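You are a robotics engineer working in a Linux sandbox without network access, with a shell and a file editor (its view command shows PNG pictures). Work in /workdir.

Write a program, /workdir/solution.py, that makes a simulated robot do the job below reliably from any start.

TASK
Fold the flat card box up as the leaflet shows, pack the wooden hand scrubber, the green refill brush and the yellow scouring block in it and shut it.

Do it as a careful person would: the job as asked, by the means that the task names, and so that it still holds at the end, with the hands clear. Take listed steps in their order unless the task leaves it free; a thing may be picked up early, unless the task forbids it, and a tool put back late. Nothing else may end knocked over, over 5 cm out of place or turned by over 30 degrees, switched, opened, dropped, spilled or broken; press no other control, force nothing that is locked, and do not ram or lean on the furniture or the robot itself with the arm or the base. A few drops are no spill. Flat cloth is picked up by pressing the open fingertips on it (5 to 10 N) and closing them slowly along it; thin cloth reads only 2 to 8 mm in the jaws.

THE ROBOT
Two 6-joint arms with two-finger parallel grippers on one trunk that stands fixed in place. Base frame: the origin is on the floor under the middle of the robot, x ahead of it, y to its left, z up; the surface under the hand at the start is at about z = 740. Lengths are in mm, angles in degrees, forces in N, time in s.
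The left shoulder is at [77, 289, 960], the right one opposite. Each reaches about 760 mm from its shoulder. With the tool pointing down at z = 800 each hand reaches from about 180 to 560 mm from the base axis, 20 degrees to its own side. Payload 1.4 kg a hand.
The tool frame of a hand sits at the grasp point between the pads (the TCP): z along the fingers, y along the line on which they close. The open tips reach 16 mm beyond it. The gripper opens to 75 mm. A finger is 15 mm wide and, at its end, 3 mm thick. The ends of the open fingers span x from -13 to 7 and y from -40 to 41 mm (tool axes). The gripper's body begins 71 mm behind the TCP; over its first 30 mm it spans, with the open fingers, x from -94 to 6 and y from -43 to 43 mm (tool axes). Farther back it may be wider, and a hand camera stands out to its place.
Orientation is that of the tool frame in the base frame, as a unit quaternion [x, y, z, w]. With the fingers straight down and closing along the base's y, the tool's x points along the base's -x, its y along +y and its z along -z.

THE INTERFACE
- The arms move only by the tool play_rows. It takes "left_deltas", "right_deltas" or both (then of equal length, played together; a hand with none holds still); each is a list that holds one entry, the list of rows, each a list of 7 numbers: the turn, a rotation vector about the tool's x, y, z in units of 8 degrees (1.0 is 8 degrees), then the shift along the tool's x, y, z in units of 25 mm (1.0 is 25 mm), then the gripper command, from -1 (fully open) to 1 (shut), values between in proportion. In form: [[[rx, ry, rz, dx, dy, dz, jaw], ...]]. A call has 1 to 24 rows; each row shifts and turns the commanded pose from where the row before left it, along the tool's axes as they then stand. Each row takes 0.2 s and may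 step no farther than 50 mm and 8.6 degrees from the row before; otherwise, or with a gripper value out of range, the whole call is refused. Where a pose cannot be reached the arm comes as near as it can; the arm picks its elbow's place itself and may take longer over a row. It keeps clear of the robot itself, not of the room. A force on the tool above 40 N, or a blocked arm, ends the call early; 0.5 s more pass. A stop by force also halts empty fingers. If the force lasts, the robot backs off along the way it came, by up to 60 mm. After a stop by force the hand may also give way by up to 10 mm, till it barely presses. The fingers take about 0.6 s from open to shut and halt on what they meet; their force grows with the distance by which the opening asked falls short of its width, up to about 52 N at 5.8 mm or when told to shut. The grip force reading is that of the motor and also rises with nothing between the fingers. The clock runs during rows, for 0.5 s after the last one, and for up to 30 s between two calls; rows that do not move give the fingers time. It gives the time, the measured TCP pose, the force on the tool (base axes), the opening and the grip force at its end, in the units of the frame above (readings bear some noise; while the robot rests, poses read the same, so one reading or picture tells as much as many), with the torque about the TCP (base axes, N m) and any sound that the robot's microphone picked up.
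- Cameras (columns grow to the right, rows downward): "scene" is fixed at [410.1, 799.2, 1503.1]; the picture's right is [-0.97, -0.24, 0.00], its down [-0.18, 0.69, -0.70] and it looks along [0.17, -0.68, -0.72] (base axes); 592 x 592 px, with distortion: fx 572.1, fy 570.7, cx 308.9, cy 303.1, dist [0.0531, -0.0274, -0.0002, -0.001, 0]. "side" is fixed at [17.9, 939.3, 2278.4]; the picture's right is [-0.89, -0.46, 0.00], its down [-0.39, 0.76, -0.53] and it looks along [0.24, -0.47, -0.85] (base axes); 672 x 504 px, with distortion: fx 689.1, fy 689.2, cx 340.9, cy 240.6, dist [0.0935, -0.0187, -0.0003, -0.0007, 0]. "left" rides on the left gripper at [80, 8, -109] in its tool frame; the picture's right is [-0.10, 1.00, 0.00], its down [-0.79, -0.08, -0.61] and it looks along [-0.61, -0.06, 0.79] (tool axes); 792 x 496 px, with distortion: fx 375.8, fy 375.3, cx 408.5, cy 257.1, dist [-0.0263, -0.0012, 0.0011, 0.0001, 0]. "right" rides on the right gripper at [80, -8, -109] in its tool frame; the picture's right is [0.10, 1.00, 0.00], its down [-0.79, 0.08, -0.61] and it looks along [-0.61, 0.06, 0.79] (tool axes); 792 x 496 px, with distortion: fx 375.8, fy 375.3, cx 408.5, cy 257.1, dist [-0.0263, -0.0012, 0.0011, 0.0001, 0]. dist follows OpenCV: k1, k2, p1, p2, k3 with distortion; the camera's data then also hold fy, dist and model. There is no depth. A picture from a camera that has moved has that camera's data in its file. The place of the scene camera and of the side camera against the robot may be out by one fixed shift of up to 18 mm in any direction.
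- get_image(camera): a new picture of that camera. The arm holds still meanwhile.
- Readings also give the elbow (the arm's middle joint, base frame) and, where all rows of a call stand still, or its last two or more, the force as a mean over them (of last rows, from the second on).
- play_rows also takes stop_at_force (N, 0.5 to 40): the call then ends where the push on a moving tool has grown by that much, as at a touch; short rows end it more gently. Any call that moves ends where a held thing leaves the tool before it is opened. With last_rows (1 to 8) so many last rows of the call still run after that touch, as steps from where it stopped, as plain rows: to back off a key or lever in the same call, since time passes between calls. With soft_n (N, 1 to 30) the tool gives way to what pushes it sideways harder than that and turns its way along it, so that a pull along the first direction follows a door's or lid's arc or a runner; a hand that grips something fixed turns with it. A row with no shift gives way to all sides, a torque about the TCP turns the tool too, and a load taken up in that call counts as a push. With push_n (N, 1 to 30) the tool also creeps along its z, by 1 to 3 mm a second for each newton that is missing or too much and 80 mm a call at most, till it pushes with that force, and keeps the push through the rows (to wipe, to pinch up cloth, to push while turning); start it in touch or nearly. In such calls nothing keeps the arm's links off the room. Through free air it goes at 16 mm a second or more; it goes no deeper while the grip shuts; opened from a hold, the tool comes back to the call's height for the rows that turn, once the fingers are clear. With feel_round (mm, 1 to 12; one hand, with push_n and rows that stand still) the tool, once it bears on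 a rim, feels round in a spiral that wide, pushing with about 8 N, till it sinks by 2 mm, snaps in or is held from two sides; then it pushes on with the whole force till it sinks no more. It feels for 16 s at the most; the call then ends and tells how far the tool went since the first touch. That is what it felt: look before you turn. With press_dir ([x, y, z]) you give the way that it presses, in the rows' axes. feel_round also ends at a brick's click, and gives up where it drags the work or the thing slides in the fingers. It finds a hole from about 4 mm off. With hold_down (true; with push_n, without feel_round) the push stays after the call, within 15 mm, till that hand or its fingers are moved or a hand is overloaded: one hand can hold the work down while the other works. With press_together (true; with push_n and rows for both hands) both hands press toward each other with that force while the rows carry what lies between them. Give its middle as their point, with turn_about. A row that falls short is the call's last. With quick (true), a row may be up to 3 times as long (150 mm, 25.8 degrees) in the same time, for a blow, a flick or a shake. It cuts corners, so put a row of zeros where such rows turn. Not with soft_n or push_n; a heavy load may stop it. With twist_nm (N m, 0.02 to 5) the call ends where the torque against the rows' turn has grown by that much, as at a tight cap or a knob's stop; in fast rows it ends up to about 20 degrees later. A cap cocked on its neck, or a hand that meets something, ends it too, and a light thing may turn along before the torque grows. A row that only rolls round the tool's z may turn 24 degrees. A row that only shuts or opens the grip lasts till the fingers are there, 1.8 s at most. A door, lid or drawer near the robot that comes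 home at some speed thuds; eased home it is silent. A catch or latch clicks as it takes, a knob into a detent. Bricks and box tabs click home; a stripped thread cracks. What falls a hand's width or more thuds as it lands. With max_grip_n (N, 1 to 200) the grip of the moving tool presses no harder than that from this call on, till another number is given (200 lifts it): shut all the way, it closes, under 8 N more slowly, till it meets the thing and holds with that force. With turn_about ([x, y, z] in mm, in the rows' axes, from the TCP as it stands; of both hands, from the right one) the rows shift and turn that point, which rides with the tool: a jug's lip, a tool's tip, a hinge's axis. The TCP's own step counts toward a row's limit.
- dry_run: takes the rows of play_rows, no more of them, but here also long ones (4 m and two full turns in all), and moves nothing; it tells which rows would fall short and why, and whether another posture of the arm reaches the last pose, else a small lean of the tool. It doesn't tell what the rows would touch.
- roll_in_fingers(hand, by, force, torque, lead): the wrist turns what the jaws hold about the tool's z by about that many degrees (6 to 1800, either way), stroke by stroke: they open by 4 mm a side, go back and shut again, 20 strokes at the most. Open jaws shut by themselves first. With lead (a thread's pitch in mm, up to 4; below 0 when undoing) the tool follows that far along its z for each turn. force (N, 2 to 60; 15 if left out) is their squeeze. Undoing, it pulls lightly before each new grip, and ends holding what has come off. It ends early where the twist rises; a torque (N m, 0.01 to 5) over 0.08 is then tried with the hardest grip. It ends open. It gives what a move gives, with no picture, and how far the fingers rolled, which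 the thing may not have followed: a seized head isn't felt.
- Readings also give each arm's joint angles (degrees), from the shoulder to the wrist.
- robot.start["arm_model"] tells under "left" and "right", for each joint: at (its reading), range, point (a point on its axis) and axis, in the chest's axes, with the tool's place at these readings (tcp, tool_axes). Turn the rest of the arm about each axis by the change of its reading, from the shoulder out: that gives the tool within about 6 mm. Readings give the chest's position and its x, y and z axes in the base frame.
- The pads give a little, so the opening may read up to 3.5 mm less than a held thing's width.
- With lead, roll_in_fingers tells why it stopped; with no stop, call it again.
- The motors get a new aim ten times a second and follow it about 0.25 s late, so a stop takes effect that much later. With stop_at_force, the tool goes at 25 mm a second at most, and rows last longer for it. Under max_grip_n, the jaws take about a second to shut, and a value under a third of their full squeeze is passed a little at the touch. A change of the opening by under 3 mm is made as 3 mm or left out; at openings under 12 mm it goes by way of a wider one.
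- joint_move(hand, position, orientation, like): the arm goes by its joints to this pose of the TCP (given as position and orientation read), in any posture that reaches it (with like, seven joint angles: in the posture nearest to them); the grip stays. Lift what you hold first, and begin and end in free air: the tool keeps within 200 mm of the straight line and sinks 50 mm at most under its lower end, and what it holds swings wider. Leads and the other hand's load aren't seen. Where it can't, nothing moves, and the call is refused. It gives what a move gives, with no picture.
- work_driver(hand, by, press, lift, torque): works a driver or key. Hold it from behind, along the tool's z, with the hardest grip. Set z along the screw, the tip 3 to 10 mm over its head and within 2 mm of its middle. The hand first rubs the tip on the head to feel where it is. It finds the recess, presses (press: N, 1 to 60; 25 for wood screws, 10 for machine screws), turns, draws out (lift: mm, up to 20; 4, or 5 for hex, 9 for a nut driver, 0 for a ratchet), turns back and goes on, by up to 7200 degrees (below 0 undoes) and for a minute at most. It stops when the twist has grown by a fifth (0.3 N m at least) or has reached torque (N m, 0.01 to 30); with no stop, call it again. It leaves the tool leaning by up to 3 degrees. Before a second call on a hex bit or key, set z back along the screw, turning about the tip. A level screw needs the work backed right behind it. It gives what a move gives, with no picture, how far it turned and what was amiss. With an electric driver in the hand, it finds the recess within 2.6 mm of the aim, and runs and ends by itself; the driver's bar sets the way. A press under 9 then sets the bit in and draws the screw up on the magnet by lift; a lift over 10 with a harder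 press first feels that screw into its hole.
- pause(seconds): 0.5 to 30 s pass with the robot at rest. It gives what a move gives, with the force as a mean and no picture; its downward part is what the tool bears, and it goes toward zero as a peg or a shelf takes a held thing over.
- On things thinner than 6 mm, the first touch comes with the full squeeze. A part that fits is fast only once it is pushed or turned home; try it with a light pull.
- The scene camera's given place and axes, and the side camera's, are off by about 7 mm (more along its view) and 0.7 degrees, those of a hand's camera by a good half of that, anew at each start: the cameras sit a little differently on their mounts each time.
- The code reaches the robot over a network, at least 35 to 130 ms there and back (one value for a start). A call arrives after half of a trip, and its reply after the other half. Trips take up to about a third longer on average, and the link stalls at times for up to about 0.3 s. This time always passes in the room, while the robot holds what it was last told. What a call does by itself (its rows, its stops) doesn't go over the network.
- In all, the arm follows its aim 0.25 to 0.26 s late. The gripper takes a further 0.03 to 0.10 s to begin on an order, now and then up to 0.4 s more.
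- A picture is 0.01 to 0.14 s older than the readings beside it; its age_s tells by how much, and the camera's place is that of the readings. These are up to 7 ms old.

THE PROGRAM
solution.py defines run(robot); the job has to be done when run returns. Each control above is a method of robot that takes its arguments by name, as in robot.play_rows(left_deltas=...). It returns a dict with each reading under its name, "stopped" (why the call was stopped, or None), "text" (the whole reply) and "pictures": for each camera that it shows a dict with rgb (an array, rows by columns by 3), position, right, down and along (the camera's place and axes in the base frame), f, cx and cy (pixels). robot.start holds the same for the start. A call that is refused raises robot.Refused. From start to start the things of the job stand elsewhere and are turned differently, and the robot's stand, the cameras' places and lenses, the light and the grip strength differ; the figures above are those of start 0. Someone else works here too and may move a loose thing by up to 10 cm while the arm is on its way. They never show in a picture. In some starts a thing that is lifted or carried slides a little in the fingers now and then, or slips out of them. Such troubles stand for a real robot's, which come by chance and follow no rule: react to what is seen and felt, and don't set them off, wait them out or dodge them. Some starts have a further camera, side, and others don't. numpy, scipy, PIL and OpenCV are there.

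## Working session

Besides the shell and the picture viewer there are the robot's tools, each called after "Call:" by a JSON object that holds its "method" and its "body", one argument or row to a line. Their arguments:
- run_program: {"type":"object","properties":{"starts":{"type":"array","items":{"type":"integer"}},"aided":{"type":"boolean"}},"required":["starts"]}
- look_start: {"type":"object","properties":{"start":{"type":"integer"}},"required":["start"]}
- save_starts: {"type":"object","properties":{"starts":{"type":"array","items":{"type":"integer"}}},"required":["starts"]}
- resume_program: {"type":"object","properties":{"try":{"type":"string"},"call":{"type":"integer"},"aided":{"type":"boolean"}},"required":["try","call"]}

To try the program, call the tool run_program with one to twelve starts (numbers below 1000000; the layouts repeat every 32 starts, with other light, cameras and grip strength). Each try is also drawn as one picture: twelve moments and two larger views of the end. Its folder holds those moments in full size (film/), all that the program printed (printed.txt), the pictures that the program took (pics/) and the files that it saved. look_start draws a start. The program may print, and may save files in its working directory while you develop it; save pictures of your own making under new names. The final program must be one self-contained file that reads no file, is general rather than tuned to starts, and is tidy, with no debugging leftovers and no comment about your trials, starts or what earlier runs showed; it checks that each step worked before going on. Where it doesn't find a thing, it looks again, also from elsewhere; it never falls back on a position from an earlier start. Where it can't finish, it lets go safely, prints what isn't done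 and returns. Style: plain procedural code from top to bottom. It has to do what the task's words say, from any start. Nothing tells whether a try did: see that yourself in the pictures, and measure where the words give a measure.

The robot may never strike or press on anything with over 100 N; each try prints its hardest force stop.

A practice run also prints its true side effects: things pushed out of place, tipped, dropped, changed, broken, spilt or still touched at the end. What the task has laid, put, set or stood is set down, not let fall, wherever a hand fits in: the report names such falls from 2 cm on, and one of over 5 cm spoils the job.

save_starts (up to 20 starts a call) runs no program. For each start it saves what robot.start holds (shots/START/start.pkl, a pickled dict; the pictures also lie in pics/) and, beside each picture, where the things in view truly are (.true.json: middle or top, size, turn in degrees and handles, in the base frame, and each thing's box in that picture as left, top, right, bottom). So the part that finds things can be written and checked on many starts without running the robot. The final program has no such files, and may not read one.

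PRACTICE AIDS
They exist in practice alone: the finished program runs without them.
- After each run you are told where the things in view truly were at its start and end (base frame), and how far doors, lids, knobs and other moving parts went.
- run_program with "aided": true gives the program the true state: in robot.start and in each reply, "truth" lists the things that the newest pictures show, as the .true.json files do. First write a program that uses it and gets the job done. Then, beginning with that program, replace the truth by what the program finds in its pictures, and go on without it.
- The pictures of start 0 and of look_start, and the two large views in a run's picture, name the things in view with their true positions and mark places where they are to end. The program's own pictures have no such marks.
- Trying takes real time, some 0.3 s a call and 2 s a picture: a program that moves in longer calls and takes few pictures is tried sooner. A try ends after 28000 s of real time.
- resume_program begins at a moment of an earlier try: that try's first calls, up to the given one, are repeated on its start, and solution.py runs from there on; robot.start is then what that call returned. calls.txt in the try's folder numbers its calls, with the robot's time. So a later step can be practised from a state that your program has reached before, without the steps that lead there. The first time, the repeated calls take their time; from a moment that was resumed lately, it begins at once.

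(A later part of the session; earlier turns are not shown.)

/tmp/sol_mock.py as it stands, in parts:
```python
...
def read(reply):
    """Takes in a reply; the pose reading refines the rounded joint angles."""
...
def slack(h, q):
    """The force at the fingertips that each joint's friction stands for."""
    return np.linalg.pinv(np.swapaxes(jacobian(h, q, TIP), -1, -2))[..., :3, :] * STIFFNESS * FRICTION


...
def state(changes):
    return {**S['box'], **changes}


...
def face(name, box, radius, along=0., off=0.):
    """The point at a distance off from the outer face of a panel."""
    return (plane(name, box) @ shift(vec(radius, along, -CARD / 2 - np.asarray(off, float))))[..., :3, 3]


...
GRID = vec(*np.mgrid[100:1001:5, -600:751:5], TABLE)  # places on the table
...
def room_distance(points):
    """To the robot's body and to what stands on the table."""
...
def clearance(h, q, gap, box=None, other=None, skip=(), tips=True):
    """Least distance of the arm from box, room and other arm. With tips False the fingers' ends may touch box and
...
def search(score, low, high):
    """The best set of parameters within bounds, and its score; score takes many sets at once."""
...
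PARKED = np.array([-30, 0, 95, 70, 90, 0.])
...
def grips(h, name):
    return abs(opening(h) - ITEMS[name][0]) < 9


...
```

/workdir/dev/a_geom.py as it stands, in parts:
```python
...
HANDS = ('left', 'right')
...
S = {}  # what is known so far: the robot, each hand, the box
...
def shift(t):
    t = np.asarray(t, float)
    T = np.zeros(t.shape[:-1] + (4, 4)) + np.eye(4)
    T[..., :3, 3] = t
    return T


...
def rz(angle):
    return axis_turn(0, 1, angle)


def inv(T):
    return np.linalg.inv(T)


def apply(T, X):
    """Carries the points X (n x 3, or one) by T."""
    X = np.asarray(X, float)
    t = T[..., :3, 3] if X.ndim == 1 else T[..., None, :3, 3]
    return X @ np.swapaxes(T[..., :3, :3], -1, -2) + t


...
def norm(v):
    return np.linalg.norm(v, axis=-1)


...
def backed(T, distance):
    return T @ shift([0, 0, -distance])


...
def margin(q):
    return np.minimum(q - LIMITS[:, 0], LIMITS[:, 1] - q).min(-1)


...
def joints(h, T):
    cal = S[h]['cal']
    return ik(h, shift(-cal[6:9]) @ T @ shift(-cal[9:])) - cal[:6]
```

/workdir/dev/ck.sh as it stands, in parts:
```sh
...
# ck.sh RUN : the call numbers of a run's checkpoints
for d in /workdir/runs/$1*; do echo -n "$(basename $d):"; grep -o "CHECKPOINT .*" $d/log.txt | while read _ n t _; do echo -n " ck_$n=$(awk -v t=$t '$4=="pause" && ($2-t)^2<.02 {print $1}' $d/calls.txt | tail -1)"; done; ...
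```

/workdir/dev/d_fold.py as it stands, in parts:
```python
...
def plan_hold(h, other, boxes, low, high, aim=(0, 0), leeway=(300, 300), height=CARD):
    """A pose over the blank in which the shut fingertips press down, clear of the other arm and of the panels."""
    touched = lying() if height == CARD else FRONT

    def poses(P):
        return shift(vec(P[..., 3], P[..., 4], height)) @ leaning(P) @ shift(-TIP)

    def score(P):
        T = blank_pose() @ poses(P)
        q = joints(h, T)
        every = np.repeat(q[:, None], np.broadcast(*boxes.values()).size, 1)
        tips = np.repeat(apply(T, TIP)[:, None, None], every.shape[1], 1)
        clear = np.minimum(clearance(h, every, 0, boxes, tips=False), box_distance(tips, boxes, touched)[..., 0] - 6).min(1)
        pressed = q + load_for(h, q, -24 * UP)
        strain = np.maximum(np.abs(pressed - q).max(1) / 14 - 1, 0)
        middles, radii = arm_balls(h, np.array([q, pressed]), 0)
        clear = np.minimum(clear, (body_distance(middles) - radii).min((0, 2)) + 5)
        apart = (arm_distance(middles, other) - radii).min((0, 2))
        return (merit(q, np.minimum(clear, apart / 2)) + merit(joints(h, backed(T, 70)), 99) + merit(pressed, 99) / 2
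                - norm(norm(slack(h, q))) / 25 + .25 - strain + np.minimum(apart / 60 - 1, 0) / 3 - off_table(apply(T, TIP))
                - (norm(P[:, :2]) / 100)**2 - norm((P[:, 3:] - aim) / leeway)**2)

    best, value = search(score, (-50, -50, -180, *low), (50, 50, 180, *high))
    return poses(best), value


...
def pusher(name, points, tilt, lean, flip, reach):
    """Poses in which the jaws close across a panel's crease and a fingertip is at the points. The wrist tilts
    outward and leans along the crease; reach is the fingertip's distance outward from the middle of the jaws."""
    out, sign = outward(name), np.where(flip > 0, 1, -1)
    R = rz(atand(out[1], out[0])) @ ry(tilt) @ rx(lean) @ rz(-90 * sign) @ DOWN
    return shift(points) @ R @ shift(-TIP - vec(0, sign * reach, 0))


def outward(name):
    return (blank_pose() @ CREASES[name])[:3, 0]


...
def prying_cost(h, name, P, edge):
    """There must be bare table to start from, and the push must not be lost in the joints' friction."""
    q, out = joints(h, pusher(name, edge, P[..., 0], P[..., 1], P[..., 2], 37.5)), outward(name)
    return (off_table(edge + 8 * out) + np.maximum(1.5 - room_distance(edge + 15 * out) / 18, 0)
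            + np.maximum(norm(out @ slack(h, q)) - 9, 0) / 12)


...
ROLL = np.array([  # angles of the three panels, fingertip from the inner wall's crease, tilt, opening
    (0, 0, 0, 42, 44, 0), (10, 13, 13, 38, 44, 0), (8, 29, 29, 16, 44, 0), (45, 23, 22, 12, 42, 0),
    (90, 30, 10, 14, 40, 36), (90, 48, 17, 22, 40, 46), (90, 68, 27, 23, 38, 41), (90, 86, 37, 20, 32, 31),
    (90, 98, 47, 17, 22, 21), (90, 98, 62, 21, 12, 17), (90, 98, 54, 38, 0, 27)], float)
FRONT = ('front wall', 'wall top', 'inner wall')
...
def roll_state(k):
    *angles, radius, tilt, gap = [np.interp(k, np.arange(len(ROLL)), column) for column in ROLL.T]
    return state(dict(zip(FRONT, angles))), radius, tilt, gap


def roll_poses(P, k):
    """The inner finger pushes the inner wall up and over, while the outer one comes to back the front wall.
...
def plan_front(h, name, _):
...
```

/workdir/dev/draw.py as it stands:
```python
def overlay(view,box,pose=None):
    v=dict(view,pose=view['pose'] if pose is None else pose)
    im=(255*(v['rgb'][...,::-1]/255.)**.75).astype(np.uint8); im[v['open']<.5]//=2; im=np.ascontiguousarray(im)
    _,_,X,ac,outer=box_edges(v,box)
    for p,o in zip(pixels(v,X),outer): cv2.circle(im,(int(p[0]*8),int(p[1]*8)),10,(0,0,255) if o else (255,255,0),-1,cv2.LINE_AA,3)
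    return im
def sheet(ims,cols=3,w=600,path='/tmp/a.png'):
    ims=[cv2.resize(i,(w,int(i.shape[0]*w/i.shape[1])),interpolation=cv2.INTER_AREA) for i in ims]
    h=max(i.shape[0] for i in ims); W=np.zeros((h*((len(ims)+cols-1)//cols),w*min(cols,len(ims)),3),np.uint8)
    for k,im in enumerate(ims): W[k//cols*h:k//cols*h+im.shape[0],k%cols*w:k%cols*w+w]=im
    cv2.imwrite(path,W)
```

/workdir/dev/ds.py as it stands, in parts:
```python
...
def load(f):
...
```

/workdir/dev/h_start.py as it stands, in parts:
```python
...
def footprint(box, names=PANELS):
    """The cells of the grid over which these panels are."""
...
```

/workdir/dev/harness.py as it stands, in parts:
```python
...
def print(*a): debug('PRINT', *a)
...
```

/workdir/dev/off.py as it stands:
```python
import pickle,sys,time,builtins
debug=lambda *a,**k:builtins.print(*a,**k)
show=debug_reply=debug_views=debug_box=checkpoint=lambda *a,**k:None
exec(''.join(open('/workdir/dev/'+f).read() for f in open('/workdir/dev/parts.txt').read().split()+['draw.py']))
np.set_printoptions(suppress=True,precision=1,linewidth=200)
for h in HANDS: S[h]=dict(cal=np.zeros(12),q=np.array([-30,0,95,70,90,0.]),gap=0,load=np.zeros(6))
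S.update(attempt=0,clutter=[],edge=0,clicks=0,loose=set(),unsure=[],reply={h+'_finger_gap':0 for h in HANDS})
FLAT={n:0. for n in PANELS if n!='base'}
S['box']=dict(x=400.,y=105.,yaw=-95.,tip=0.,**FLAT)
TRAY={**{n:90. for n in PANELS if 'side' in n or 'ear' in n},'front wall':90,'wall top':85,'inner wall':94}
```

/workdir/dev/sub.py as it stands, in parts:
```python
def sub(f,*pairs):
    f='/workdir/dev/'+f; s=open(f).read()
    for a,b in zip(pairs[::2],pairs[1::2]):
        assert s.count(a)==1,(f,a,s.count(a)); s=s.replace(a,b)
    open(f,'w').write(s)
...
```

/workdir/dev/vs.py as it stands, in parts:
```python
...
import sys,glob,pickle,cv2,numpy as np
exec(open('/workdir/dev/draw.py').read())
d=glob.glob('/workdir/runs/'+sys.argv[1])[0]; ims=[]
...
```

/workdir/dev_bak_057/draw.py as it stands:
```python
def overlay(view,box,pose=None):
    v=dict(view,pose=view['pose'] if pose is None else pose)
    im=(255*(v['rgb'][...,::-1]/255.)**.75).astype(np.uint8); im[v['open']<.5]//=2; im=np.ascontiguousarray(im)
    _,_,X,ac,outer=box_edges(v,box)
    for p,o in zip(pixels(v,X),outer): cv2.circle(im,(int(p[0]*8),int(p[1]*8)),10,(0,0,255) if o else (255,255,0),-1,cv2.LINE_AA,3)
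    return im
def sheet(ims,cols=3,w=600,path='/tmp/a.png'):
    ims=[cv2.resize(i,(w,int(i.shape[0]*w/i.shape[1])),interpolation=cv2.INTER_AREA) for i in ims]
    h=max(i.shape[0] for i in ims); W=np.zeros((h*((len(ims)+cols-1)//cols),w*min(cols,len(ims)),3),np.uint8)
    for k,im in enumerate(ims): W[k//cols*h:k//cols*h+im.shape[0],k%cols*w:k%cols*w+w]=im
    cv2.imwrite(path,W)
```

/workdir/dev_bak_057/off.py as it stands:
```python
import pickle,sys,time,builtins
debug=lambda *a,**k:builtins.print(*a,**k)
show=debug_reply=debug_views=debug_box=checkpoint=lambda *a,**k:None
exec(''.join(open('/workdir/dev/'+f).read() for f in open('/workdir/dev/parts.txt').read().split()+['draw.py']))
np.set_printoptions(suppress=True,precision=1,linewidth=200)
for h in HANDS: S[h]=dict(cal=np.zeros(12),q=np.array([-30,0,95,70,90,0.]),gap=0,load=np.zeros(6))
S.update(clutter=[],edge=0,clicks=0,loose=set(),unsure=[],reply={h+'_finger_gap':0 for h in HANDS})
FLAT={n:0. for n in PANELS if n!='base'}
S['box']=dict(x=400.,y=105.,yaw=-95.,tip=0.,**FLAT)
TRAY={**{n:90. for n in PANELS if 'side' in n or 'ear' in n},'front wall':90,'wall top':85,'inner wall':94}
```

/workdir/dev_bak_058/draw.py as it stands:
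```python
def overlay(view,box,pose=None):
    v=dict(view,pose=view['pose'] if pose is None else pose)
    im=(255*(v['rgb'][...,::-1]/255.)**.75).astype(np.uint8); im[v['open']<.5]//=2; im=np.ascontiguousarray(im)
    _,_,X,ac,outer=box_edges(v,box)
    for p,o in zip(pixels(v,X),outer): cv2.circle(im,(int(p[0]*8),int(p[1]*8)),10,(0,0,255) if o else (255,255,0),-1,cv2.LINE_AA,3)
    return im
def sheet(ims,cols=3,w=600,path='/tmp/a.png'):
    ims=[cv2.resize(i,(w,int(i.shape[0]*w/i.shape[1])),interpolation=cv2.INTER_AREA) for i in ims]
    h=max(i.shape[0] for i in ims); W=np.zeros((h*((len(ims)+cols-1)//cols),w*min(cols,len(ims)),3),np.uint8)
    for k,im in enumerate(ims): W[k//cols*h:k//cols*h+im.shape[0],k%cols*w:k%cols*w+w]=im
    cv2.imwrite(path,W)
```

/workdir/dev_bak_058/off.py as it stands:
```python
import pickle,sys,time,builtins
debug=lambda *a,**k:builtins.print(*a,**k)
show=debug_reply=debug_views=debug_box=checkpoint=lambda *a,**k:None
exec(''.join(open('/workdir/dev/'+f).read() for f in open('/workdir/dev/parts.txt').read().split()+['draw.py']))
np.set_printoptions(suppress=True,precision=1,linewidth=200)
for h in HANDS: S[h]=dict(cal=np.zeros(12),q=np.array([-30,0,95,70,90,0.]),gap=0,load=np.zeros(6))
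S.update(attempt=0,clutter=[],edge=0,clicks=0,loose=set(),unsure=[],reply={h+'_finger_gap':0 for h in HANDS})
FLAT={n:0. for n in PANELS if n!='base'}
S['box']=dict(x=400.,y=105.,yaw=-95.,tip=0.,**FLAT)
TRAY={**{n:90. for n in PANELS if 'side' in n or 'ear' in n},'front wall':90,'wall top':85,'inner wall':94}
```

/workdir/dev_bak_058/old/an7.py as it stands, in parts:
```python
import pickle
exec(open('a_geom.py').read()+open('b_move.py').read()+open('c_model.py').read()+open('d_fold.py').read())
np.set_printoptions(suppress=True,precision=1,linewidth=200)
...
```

View /tmp/a.png

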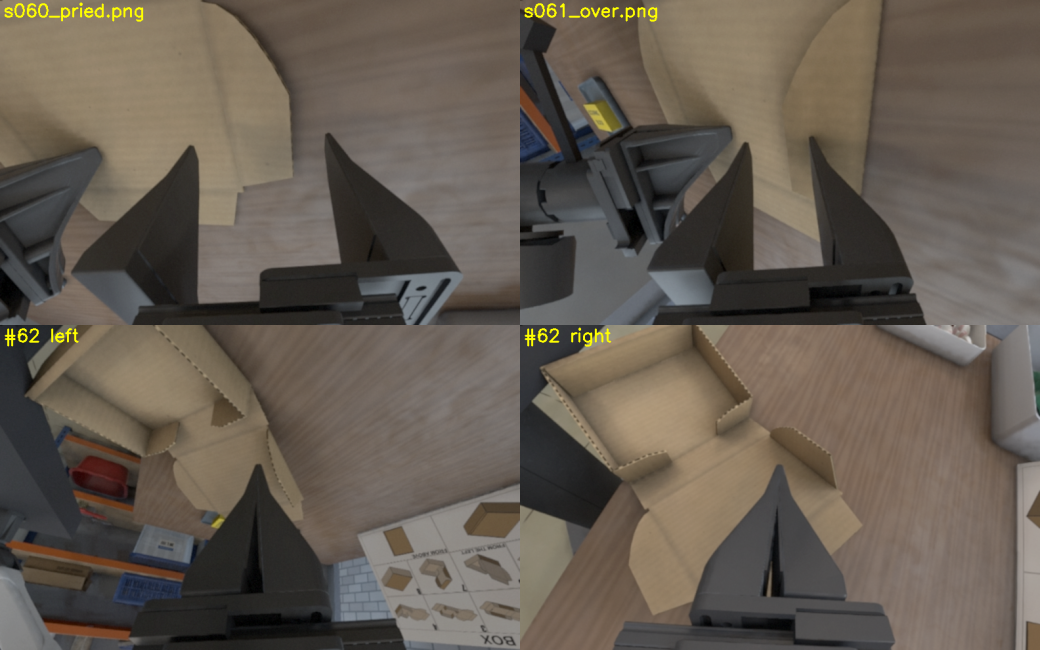

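```bash
cd /workdir/dev; cat sub.py; cat > ed.py <<'EOF'
from sub import *
sub('d_fold.py',"""        strain = np.maximum(np.abs(pressed - q).max(1) / 14 - 1, 0)
""","""        strain = np.maximum(np.abs(pressed - q).max(1) / 14 - 1, 0) + 15 * np.maximum(np.abs(T[:, 2, 1]) - .53, 0)
""")
sub('d_fold.py','''    """A pose over the blank in which the shut fingertips press down, clear of the other arm and of the panels."""''','''    """A pose over the blank in which the shut fingertips press down, clear of the other arm and of the panels.
    They must not lean far the way they close, or they catch the card."""''')
EOF
python3 ed.py; cat > m2.py <<'EOF'
exec(open('/workdir/dev/off.py').read())
for yaw in map(int,sys.argv[1:]):
  for x in (320,360,400,440,480,520,560):
    o=''
    for y in (20,80,140,170,200,230,260):
        S['box']=dict(FLAT,tip=0,**dict(TRAY,x=x,y=y,yaw=yaw,**dict.fromkeys(FRONT,0)))
        v,h=max((plan_front(h,'front wall',0)[0],h[0]) for h in HANDS)
        o+=' %3.0f%s'%(-10*max(v,-9.9),h)
    print('%4d'%yaw,x,o,flush=True)
EOF
python3 m2.py -135 -120 -105 -90 -75 -60 > /tmp/m1.txt & python3 m2.py -45 -30 -15 0 15 30 > /tmp/m2.txt; wait; paste /tmp/m1.txt /tmp/m2.txt
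```

```text
def sub(f,*pairs):
    f='/workdir/dev/'+f; s=open(f).read()
    for a,b in zip(pairs[::2],pairs[1::2]):
        assert s.count(a)==1,(f,a,s.count(a)); s=s.replace(a,b)
    open(f,'w').write(s)
def cut(f,a,b,new):
    f='/workdir/dev/'+f; s=open(f).read(); i=s.index(a); j=s.index(b,i) if b else len(s)
    open(f,'w').write(s[:i]+new+s[j:])
-135 320   71r  77l  72l  73l  73l  73l  73l	 -45 320   76l  72r  72r  72r  72r  72r  76l
-135 360   51l  47l  47l  47l  47l  47l  47l	 -45 360   52r  51r  51r  47l  47l  47l  47l
-135 400   47l  46l  46l  46l  46l  46l  46l	 -45 400   46r  46r  46r  46r  46l  46l  46l
-135 440   23l  23l  23l  24l  25l  28l  32l	 -45 440   22r  22r  23r  45r  43l  45l  48l
-135 480    5l   6l   6l   7l  11l  17l  23l	 -45 480    6r   5r  37l  36l  42l  47l  51l
-135 520    5l   7l  10l  12l  18l  23l  26l	 -45 520    6r  23r  39l  38l  45l  57l  72l
-135 560   17l   9l  16l  23l  24l  27l  29l	 -45 560   17r  45l  43l  50l  52l  95l  99l
-120 320   75l  69r  89r  91l  85l  84l  84l	 -30 320   46r  46r  46r  46r  46r  46l  46l
-120 360   68r  64r  82l  84l  84l  84l  84l	 -30 360   46r  46r  46r  46r  46l  46l  46l
-120 400   67r  59r  76l  73l  72l  72l  72l	 -30 400    7r   7r  10r  22r  50r  41l  39l
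-120 440   52l  50l  47l  46l  46l  46l  46l	 -30 440    4r   4r   6r  41r  39l  35l  41l
-120 480   21r  19l  20l  22l  25l  31l  38l	 -30 480    5r   5r  22r  45l  41l  37l  45l
-120 520    6l   7l  10l  15l  21l  24l  28l	 -30 520    6r  12r  46l  42l  45l  42l  50l
-120 560    9l  10l  18l  23l  25l  28l  32l	 -30 560   19r  27r  32l  44l  42l  48l  99l
-105 320   80l  84l  80r  78r  77r  93l  86l	 -15 320   22r  22r  22r  26r  26r  36l  26l
-105 360   72l  75l  84l  85l  91l  93l  86l	 -15 360    2r   3r   2r   5r  10r  44r  37l
-105 400   72l  72l  82l  87l  93l  91l  85l	 -15 400    3r   3r   3r   3r  15r  41l  37l
-105 440   72l  72l  77l  82l  82l  76l  73l	 -15 440    3r   3r   4r  12r  30r  42l  40l
-105 480   50l  57l  55l  52l  49l  47l  47l	 -15 480    5r   5r  21r  18r  23l  43l  43l
-105 520   25r  23l  32l  30l  38l  32l  32l	 -15 520    5r  24r  22r  59r  46l  62l  46l
-105 560   13l  13l  23l  25l  29l  29l  34l	 -15 560   23r  36r  62r  95l  71l  48l  25l
 -90 320   98l  84r  84l  84l  84l  84l  85l	   0 320    5r   3r   3r   3r   3r  23r  29r
 -90 360   84l  84l  84l  84l  84l  84l  86l	   0 360    2r   3r   3r   3r   5r  23r  29r
 -90 400   76l  73l  73l  77l  83l  85l  86l	   0 400    2r   2r   3r   6r  29r  25r  46l
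 -90 440   73l  72l  72l  72l  75l  80l  84l	   0 440    2r   3r   4r  40r  35r  38r  25l
 -90 480   72l  72l  72l  72l  72l  72l  73l	   0 480    3r   4r  50r  45r  40r  68r  52l
 -90 520   42l  28l  28l  28l  28l  30l  33l	   0 520    4r  40r  54r  49r  66r  81l  80l
 -90 560   23l  26l  27l  31l  33l  44l  52l	   0 560   42r  69r  58r  71r  99r  87l  89l
 -75 320   82r  84r  73r  73r  73r  78r  84l	  15 320    6r   3r   3r   3r   4r  22r  41r
 -75 360   72r  72r  72r  72r  73r  84l  84l	  15 360    5r   2r   3r   3r   5r  38l  38l
 -75 400   72r  72r  72r  73r  84l  84l  84l	  15 400    6r   3r   3r   7r  51r  53l  51l
 -75 440   72r  72r  73r  73l  73l  73l  72l	  15 440    3r   3r   7r  54r  68r  63r  58l
 -75 480   53r  45l  35l  35l  35l  35l  35l	  15 480    3r   6r  65r  78r  73r  67r  84l
 -75 520   29r  25l  28l  27l  29l  32l  43l	  15 520    4r  56r  87r  82r  76r  87r  99l
 -75 560   11r  28l  35l  31l  38l  40l  44l	  15 560   70r  99r  90r  85r  94r  99r  99r
 -60 320   72r  72r  72r  72r  72r  75r  84l	  30 320   10r   8r   8r   8r   8r  36r  26l
 -60 360   72r  72r  72r  72r  73r  84l  84l	  30 360    4r   5r   4r   7r  21r  67r  54l
 -60 400   72r  72r  72r  73l  73l  72l  72l	  30 400    5r   7r   8r  22r  66r  91r  84l
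 -60 440   48r  46l  46l  46l  46l  46l  46l	  30 440   23r  24r  43r  72r  99r  96r  91r
 -60 480   23r  22r  21r  40l  34l  38l  43l	  30 480   64r  67r  97r  99r  99r  99r  96r
 -60 520    7r  11r  34l  31l  35l  39l  45l	  30 520   99r  99r  99r  99r  99r  99r  99r
 -60 560   23r  33l  37l  38l  42l  56l  71l	  30 560   99r  99r  99r  99r  99r  99r  99r
```

```bash
cd /workdir/dev; cat > m3.py <<'EOF'
exec(open('/workdir/dev/off.py').read())
S.update(pickle.load(open(f'/workdir/runs/061_start35/ck_3.pkl','rb')))
a,b=[c[1]>0 for c in S['clutter']]
S['box'].update(x=380,y=200,yaw=-16)
im=np.zeros(a.shape+(3,),np.uint8); im[b]=(0,120,200); im[a]=(90,90,90); im[footprint(S['box'])]=(255,255,255); im[GRID[...,0]<S['edge']]//=2
X=np.abs(apply(inv(shift([439,-106,740])@rz(-105)),GRID)); im[(X[...,0]<62.5)&(X[...,1]<140),0]=255
cv2.imwrite('/tmp/a.png',cv2.resize(np.ascontiguousarray(im[::-1,::-1]),None,fx=3,fy=3,interpolation=0))
for h in HANDS: S[h]['q']=PARKED
name='front wall'
_ph=plan_hold
for x,y,yaw in ((380,200,-16),(340,200,0),(350,215,0),(380,210,-10),(370,220,-10),(340,225,10),(400,200,-20)):
  S['box'].update(x=x,y=y,yaw=yaw)
  for h in ['right']:
    held=[0]
    def plan_hold(*a,**k):
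        r=_ph(*a,**k); held[0]=r[1]; return r
    v,_,P,spot=plan_front(h,name,0)
    k = np.array([0, 0, 2, 3, 5, 7, 10]); flat = state(dict.fromkeys(FRONT, np.zeros(1)))
    edge = face(name, flat, 110.7, P[3])
    T=np.concatenate([pusher(name, edge, P[0], P[1], P[2], 37.5), roll_poses(P, k[1:])], -3)
    q=joints(h,T)
    print(x,y,yaw,h,'%.1f'%v,'held %.1f'%held[0],P,'margin',margin(q),'clear',clearance(h,q,np.array([75, *ROLL[k[1:], 5]]),roll_state(k)[0],None,FRONT,False),'pry',prying_cost(h,name,P[None],edge), 'slack %.1f'%norm(outward(name)@slack(h,q[0])), 'room',room_distance(edge), 'backed',margin(joints(h,backed(T[[0,-1]],50))))
    print('      ',q[0],q[1],q[-1])
EOF
python3 m3.py
```

```text
380 200 -16 right -2.3 held 0.0 [  6.5  -7.    0.8 -17.9] margin [ 8.1  5.5  7.9  9.1 11.1 10.7  8.6] clear [16.5  4.1 19.2 26.5 38.8 22.9  9.6] pry [0.4] slack 9.0 room [31.4] backed [  7.  -13.7]
       [  55.4   44.7   93.5   38.2   82.1 -109.9] [  46.9   34.7  141.3  -33.6   65.8 -112.5] [  59.2   73.1   33.6   75.6   84.  -106.1]
340 200 0 right -2.3 held 0.0 [ 6.5 11.4 -0.1  7.5] margin [56.  49.7 54.4 60.2 63.2 64.4 13.6] clear [ 6.1 -1.2 22.6 22.6 22.6 22.6 14.5] pry [1.] slack 7.5 room [21.9] backed [49.4 10.1]
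       [47.7 47.3 88.6 32.  94.9 46.6] [ 32.5  40.2 125.3 -22.2  62.9  45.4] [ 55.6  70.5  38.6  64.8 100.2  53.8]
350 215 0 right -1.7 held -0.5 [  8.   12.   -0.2 -18. ] margin [58.3 47.7 52.8 58.9 60.6 61.8 10.1] clear [5.9 2.8 5.9 5.9 5.9 5.9 5.9] pry [0.4] slack 7.7 room [35.] backed [51.8  5.8]
       [50.2 46.3 90.6 29.7 94.9 49.3] [ 36.1  39.7 127.3 -25.5  65.5  48.7] [ 58.1  72.2  35.1  66.7 100.9  56.3]
380 210 -10 right -2.2 held -0.4 [6.3 6.6 0.7 7.9] margin [2.9 1.9 4.4 5.5 7.7 7.  7.4] clear [18.8  4.1 25.3 49.9 33.6 18.3  6.5] pry [0.4] slack 8.7 room [33.1] backed [3.3 8. ]
       [  56.    46.1   94.    31.9   94.3 -115.1] [  46.    38.4  137.8  -37.5   73.9 -116.1] [  60.7   71.1   39.8   67.3   97.  -110.6]
370 220 -10 right -1.8 held -0.3 [ 7.3  6.8  0.8 18. ] margin [3.4 2.8 5.2 6.2 8.3 7.5 6.9] clear [20.7  5.  24.9 49.5 37.  23.7 13.4] pry [0.] slack 8.8 room [37.7] backed [ 3.8 -4.3]
       [  56.5   46.5   93.1   31.4   94.1 -114.6] [  47.2   38.9  136.4  -37.    74.9 -115.2] [  61.2   75.1   31.9   71.2   97.2 -110.1]
340 225 10 right -2.2 held -0.6 [  8.   12.   -0.1 -18. ] margin [55.1 56.2 58.8 62.2 67.  62.4  1.4] clear [24.9  6.3 37.4 32.7 23.7 19.8  8.3] pry [0.] slack 6.9 room [42.4] backed [49.2 -2.8]
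       [49.1 50.3 82.9 32.9 92.3 38.5] [ 33.8  44.5 113.9 -11.5  58.2  37.4] [58.5 76.6 26.4 69.4 99.7 46.6]
400 200 -20 right -3.9 held 0.0 [11.9 -1.2  0.3 -8.5] margin [ 12.5  11.9  13.5  14.2  15.5  15.1 -10. ] clear [15.6 -5.1 20.5 34.2 36.5 20.   6.6] pry [0.4] slack 8.7 room [30.] backed [ 12.  -19.7]
       [  55.5   42.1   99.5   27.5   86.6 -105.5] [  49.8   36.3  140.6  -38.3   75.8 -106.1] [  58.9   82.6   15.    83.    89.6 -102.4]
```

View /tmp/a.png

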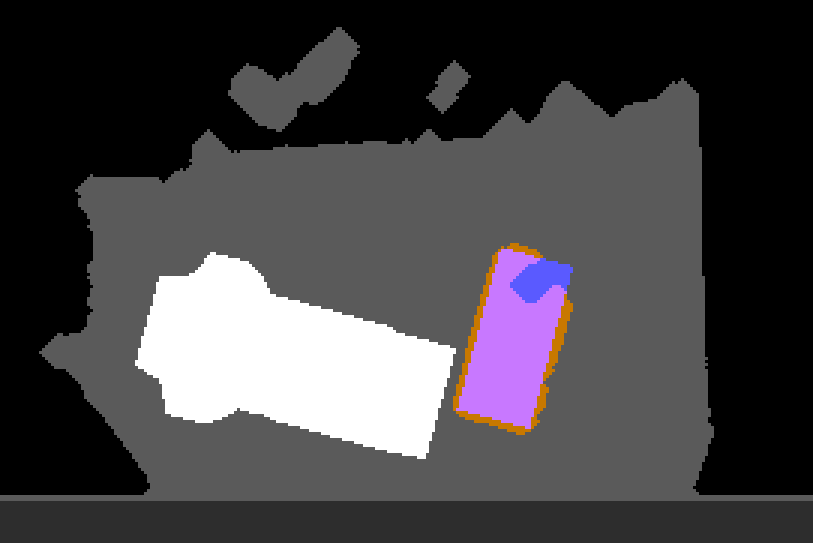

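```bash
cd /workdir/dev
grep -h "glance at\|grip [0-9]" ../runs/061_start{32,41,40,10,28,6}/log.txt | cut -c1-90; grep -n "shove" ../runs/061_*/log.txt | cut -c1-160; sed -n 1,60p g_see.py
```

```text
    strip 10 gap 9.2 grip 12 err [-6.9  5.3  0.3] LS=89 RS=89 LF=90 LB=89 RB=90 FW=90 WT=8
  glance at yellow scouring block 0.98 [6.2 2.2] 0.014776147262065076
    grip 44.8 tip [ 175.9 -335.9   10.1] F [-0.  1.  0.]
  glance at green refill brush 0.9 [1.6 3.2] -43.44798135000871
    grip 43.2 tip [  86.4 -337.8   13. ] F [-1.  1. -0.]
  glance at wooden hand scrubber 0.95 [4.3 8.3] 179.54421357139472
    grip 31.3 tip [  -0.7 -326.8   11. ] F [-1.  0.  0.]
    strip 10 gap 9.1 grip 13 err [5.5 3.  0.9] LF=90 RF=90 FW=90 WT=78 IW=103 tip [ -6.5 -
    strip 16 gap 9.1 grip 13 err [5.5 3.  0.9] LF=90 RF=90 FW=90 WT=80 IW=100 tip [ -5.8 -
  glance at yellow scouring block 0.97 [ 1.1 -0.7] -1.0563508038298086
    grip 44.8 tip [ -37.3 -242.9    7.9] F [-0. -1.  5.]
  glance at green refill brush 0.97 [ 4.5 -2.1] 84.76173174758821
    grip 47.9 tip [  56.3 -218.7    9.6] F [-6.  6.  0.]
  glance at wooden hand scrubber 0.71 [12.6  3.5] -0.9112076288729557
    grip 27.7 tip [ 130.7 -187.6   12. ] F [-3. -3.  4.]
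  glance at wooden hand scrubber 0.81 [1.4 2.5] 0.6679840499905734
    grip 31.2 tip [ 119.2 -189.1   12.5] F [3. 2. 0.]
    strip 10 gap 9.1 grip 14 err [-8.5  1.2  1.6] LS=90 RF=90 RB=88 FW=90 WT=77 IW=103 tip
    strip 16 gap 9.4 grip 12 err [-8.5  1.2  1.6] LS=90 RF=90 RB=88 FW=90 WT=81 IW=100 tip
  glance at yellow scouring block 0.96 [ 0.8 -0.1] -1.7153680908799402
    grip 44.7 tip [   1.7 -189.4    7.8] F [-2.  1.  4.]
  glance at green refill brush 0.96 [ 4.3 -6.3] -98.7863146593164
    grip 47.5 tip [  85.  -224.8   11.1] F [-1.  1.  5.]
  glance at wooden hand scrubber 0.7 [8.5 4.8] 0.23855265440582915
    grip 31.2 tip [ 159.1 -247.6    9. ] F [-5. -1.  0.]
    strip 10 gap 9.2 grip 11 err [ 2.9 -0.1 -0.2] LF=90 RF=90 LB=86 FW=90 WT=80 IW=100 tip
  glance at green refill brush 0.93 [1.9 2.1] -53.0416765952535
    grip 46.8 tip [ 205.7 -251.8    5.4] F [ 0. -0.  3.]
  glance at wooden hand scrubber 0.92 [2.5 6.9] 179.61178900685323
    grip 31.3 tip [ 123.9 -249.3   10.2] F [-4. -2.  2.]
  glance at yellow scouring block 0.96 [0.8 2. ] 0.38313970124568447
    grip 44.4 tip [ 225.2 -225.2   17. ] F [1. 1. 2.]
    strip 10 gap 9.2 grip 11 err [-4.5  8.   1.5] RF=90 LB=87 RB=88 FW=90 WT=80 IW=100 tip
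  glance at yellow scouring block 0.94 [4.1 5.2] 1.3751784515479162
    grip 44.7 tip [  22.2 -299.6   10.9] F [-0.  0. -1.]
  glance at green refill brush 0.75 [12.1  1.2] -46.22067098875192
    grip 46.6 tip [  74.4 -241.5   12.8] F [1. 2. 1.]
  glance at wooden hand scrubber 0.7 [6.5 1.5] 0.04406909222886612
    grip 31.1 tip [ 126.5 -175.2   10.4] F [-3. -2.  2.]
    strip 10 gap 9.0 grip 14 err [ 0.  -1.4  0.7] LF=90 FW=90 WT=78 IW=102 tip [ -0.1 -74.
    strip 16 gap 9.3 grip 11 err [ 0.  -1.4  0.7] LF=90 FW=90 WT=82 IW=99 tip [  1.4 -74.2
  glance at yellow scouring block 0.97 [5.7 0.6] 0.16424769631350603
    grip 44.7 tip [  70.8 -389.8    9.8] F [-1.  0. -0.]
  glance at green refill brush 0.9 [0.6 2.3] 103.20909096831988
    grip 41.4 tip [ 144.9 -400.2    9.8] F [2. 0. 0.]
  glance at wooden hand scrubber 0.94 [3.2 8.2] 0.1021156228563929
    grip 31.2 tip [ 235.3 -405.1   11.1] F [ 1.  1. -1.]
../runs/061_start10/log.txt:228:  shove ['right', array([-24.4,  -3.8, -98.4])] -0.08
../runs/061_start10/log.txt:229:    shoved err [ 5.7 -6.2 -0.5] LF=90 RF=90 WT=80 IW=99 tip [ 240.7 -250.3    8.9] F [ 6.  1. -2.]


# ---------------------------------------------------------------- pictures

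def camera_pose(picture):
    T = shift(picture['position'])
    T[:3, :3] = Rotation.from_matrix(np.transpose([picture[axis] for axis in ('right', 'down', 'along')])).as_matrix()
    return T


def pixels(view, X, pose=None):
    """Where points appear in a view."""
    X = apply(inv(view['pose'] if pose is None else pose), X)
    x, y = np.moveaxis(np.clip(X[..., :2] / np.maximum(X[..., 2:], 1), -2, 2), -1, 0)
    k1, k2, p1, p2, k3 = view.get('dist', [0] * 5)
    r2 = np.minimum(x * x + y * y, 2)
    gain = 1 + r2 * (k1 + r2 * (k2 + r2 * k3))
    return vec(view['f'] * (x * gain + 2 * p1 * x * y + p2 * (r2 + 2 * x * x)) + view['cx'],
               view.get('fy', view['f']) * (y * gain + 2 * p2 * x * y + p1 * (r2 + 2 * y * y)) + view['cy'])


def sample(image, at):
    return map_coordinates(image, [at[..., 1], at[..., 0]], order=1)


def make_view(picture, pose):
    """Adds the brightness, two colour measures that shade leaves alone, and where no arm is in the way."""
    red, green, blue = np.moveaxis(np.log(cv2.GaussianBlur(picture['rgb'].astype(np.float32), (0, 0), .9) + 8), -1, 0)
    view = dict(picture, pose=pose, light=green.copy(), warm=red - green, tone=green - .45 * red - .55 * blue)
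    view['open'] = np.pad(np.ones(np.array(red.shape) - 6, np.float32), 3)
    for h in HANDS:
        middles, radii = arm_balls(h, S[h]['q'], opening(h))
        for X, at, r in zip(apply(inv(pose), middles), pixels(view, middles), radii):
            if X[2] > r + 30 and norm(X[:2]) < 1.6 * X[2]:
                cv2.circle(view['open'], at.astype(int).tolist(), int(view['f'] * (r + 6) / X[2]) + 2, 0, -1)
    return view


def take_picture(camera):
    reply = S['robot'].get_image(camera=camera)
    listen(reply)
    return reply['pictures'][camera]


def take_view(h):
    picture = take_picture(h)
    return dict(make_view(picture, true_pose(h) @ S[h]['mount']), hand=h, q=S[h]['q'])


def peak(strength, offsets):
    """For each row, the place and the height of its highest hump."""
    top = strength.max(1)
    weights = np.maximum(strength - .6 * top[:, None], 0) * (np.abs(offsets - offsets[strength.argmax(1), None]) < 3)
    return weights @ offsets / (weights.sum(1) + 1e-9), top


def robust_step(J, miss, scale, sigma, prior, spread):
    """The step that best takes out these misses and the priors' misses, heedless of outliers, with its covariance."""
    step = np.zeros(len(prior))
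    for widen in (3, 2, 1.4, 1, 1, 1):
```

```bash
cd /workdir/dev; cat > x4.py <<'EOF'
import glob,re,cv2,sys,numpy as np,json
exec(open('/workdir/dev/draw.py').read())
ims=[]
for s in sys.argv[1:]:
    d='/workdir/runs/061_start'+s
    L=open(d+'/log.txt').read(); t8=float(re.search(r'CHECKPOINT 8 (\S+)',L).group(1)); m=re.search(r'CHECKPOINT 9 (\S+)',L); t9=float(m.group(1)) if m else 1e9
    calls=[l.split() for l in open(d+'/calls.txt')]
    c=[int(l[0]) for l in calls if l[3]=='get_image' and t8<float(l[1])<t9]
    print(s,c)
    for n in c[-5:-2]:
        f=glob.glob(d+'/pics/%03d_*.png'%n)[0]; im=cv2.imread(f); cv2.putText(im,'%s %d'%(s,n),(5,25),0,.9,(0,255,255),2); ims.append(im)
sheet(ims,3,520)
EOF
python3 x4.py 40 6 28; python3 - <<'EOF'
import json,glob
T=json.load(open(glob.glob('/workdir/shots/6/pics/*scene*.true.json')[0]))
T=T if isinstance(T,list) else T.get('things',T)
for x in T:
    if 'card' not in x['name']: print(x)
EOF
```

```text
40 [936, 938, 941, 957, 969, 971, 974, 987, 1002, 1004, 1007, 1021, 1036]
{'name': 'wooden hand scrubber', 'centre': [576.0, -315.0, 754.0], 'size': [80.0, 32.0, 20.0], 'yaw': 80.0, 'tilt': 0, 'foot_top_z': [744.0, 764.0], 'box': [362, 185, 392, 214]}
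{'name': 'green refill brush', 'centre': [495.0, -292.0, 754.0], 'size': [49.0, 49.0, 20.0], 'yaw': -104.0, 'tilt': 0, 'foot_top_z': [744.0, 764.0], 'box': [397, 205, 421, 226]}
{'name': 'yellow scouring block', 'centre': [411.0, -275.0, 754.0], 'size': [75.0, 45.0, 20.0], 'yaw': 73.0, 'tilt': 0, 'foot_top_z': [744.0, 764.0], 'box': [424, 216, 463, 243]}
{'name': 'grey order tray', 'centre': [494.0, -295.0, 746.0], 'size': [125.0, 280.0, 12.0], 'yaw': 76.0, 'tilt': 0, 'foot_top_z': [740.0, 752.0], 'box': [343, 180, 478, 262]}Traceback (most recent call last):
  File "/workdir/dev/x4.py", line 11, in <module>
    f=glob.glob(d+'/pics/%03d_*.png'%n)[0]; im=cv2.imread(f); cv2.putText(im,'%s %d'%(s,n),(5,25),0,.9,(0,255,255),2); ims.append(im)
      ~~~~~~~~~~~~~~~~~~~~~~~~~~~~~~~~~^^^
IndexError: list index out of range
```

View /tmp/a.png

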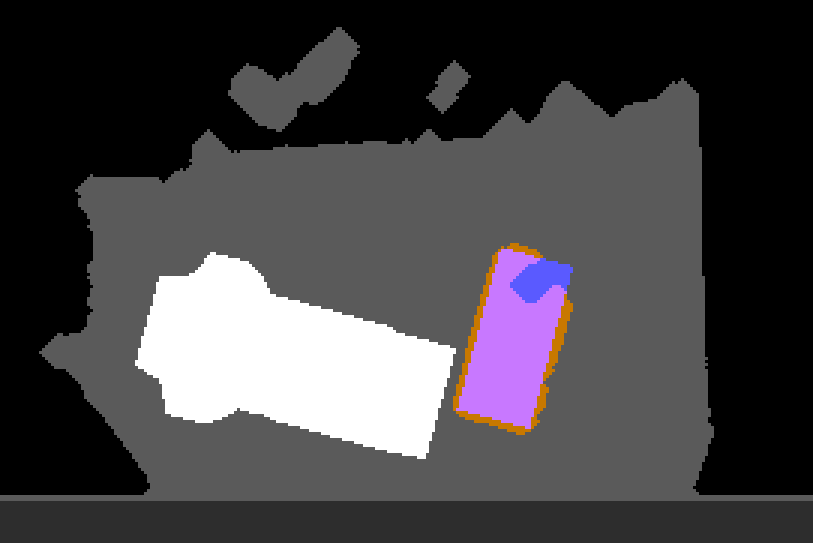

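```bash
cd /workdir/dev; ls ../runs/061_start40/pics | sort -n | tail -50 | grep png | tr '\n' ' '; grep -n get_image ../runs/061_start40/calls.txt | tail -24 | cut -d: -f2 | tr '\n' ';'; cat ../runs/061_start40/pics/$(ls ../runs/061_start40/pics | sort -n | tail -2 | head -1) | tr -d ' \n' | cut -c1-600
```

```text
965_left.png 996_left.png 997_right.png 1001_right.png 1003_right.png 1006_left.png 1022_left.png 1034_left.png 1036_right.png 1039_left.png 1053_left.png 1068_left.png 1070_right.png 1073_right.png 1087_right.png 1102_right.png 1105_right.png 1115_left.png 1134_right.png 1155_right.png 1168_right.png 1181_right.png 1194_right.png 1198_left.png 1199_right.png 932 1618.3 s get_image;933 1618.4 s get_image;936 1623.9 s get_image;938 1625.9 s get_image;941 1634.2 s get_image;957 1657.5 s get_image;969 1672.5 s get_image;971 1676.4 s get_image;974 1684.2 s get_image;987 1708.3 s get_image;1002 1726.2 s get_image;1004 1730.2 s get_image;1007 1739.5 s get_image;1021 1763.2 s get_image;1036 1781.3 s get_image;1039 1788.4 s get_image;1048 1801.2 s get_image;1067 1823.4 s get_image;1088 1849.8 s get_image;1101 1864.4 s get_image;1114 1879.0 s get_image;1126 1892.7 s get_image;1130 1900.5 s get_image;1131 1900.6 s get_image;{"position":[291.2,-47.3,1138.1],"right":[0.1215,0.8613,0.4933],"down":[0.8358,-0.3569,0.4174],"along":[0.5355,0.3615,-0.7632],"f":375.8,"cx":408.5,"cy":257.1,"fy":375.3,"dist":[-0.0263,-0.0012,0.0011,0.0001,0],"model":"radial","age_s":0.044}
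```

```bash
cd /workdir/dev; cat > x4.py <<'EOF'
import glob,re,cv2,sys,os,numpy as np,json
exec(open('/workdir/dev/draw.py').read())
ims=[]
for s in sys.argv[1:]:
    d='/workdir/runs/061_start'+s
    L=open(d+'/log.txt').read(); t8=float(re.search(r'CHECKPOINT 8 (\S+)',L).group(1)); m=re.search(r'CHECKPOINT 9 (\S+)',L); t9=float(m.group(1)) if m else 1e9
    calls=[l.split() for l in open(d+'/calls.txt') if 'get_image' in l]
    F=sorted((f for f in glob.glob(d+'/pics/*.png') if not os.path.basename(f).startswith('000')),key=lambda f:int(os.path.basename(f).split('_')[0]))
    print(len(F),len(calls))
    F=[f for f,l in zip(F[::-1],calls[::-1]) if t8<float(l[1])<t9][::-1]
    for f in F[-5:-2]:
        im=cv2.imread(f); cv2.putText(im,'%s %s'%(s,os.path.basename(f)),(5,25),0,.9,(0,255,255),2); ims.append(im)
sheet(ims,3,520)
EOF
python3 x4.py 40 6 28
```

```text
150 150
132 132
130 130
```

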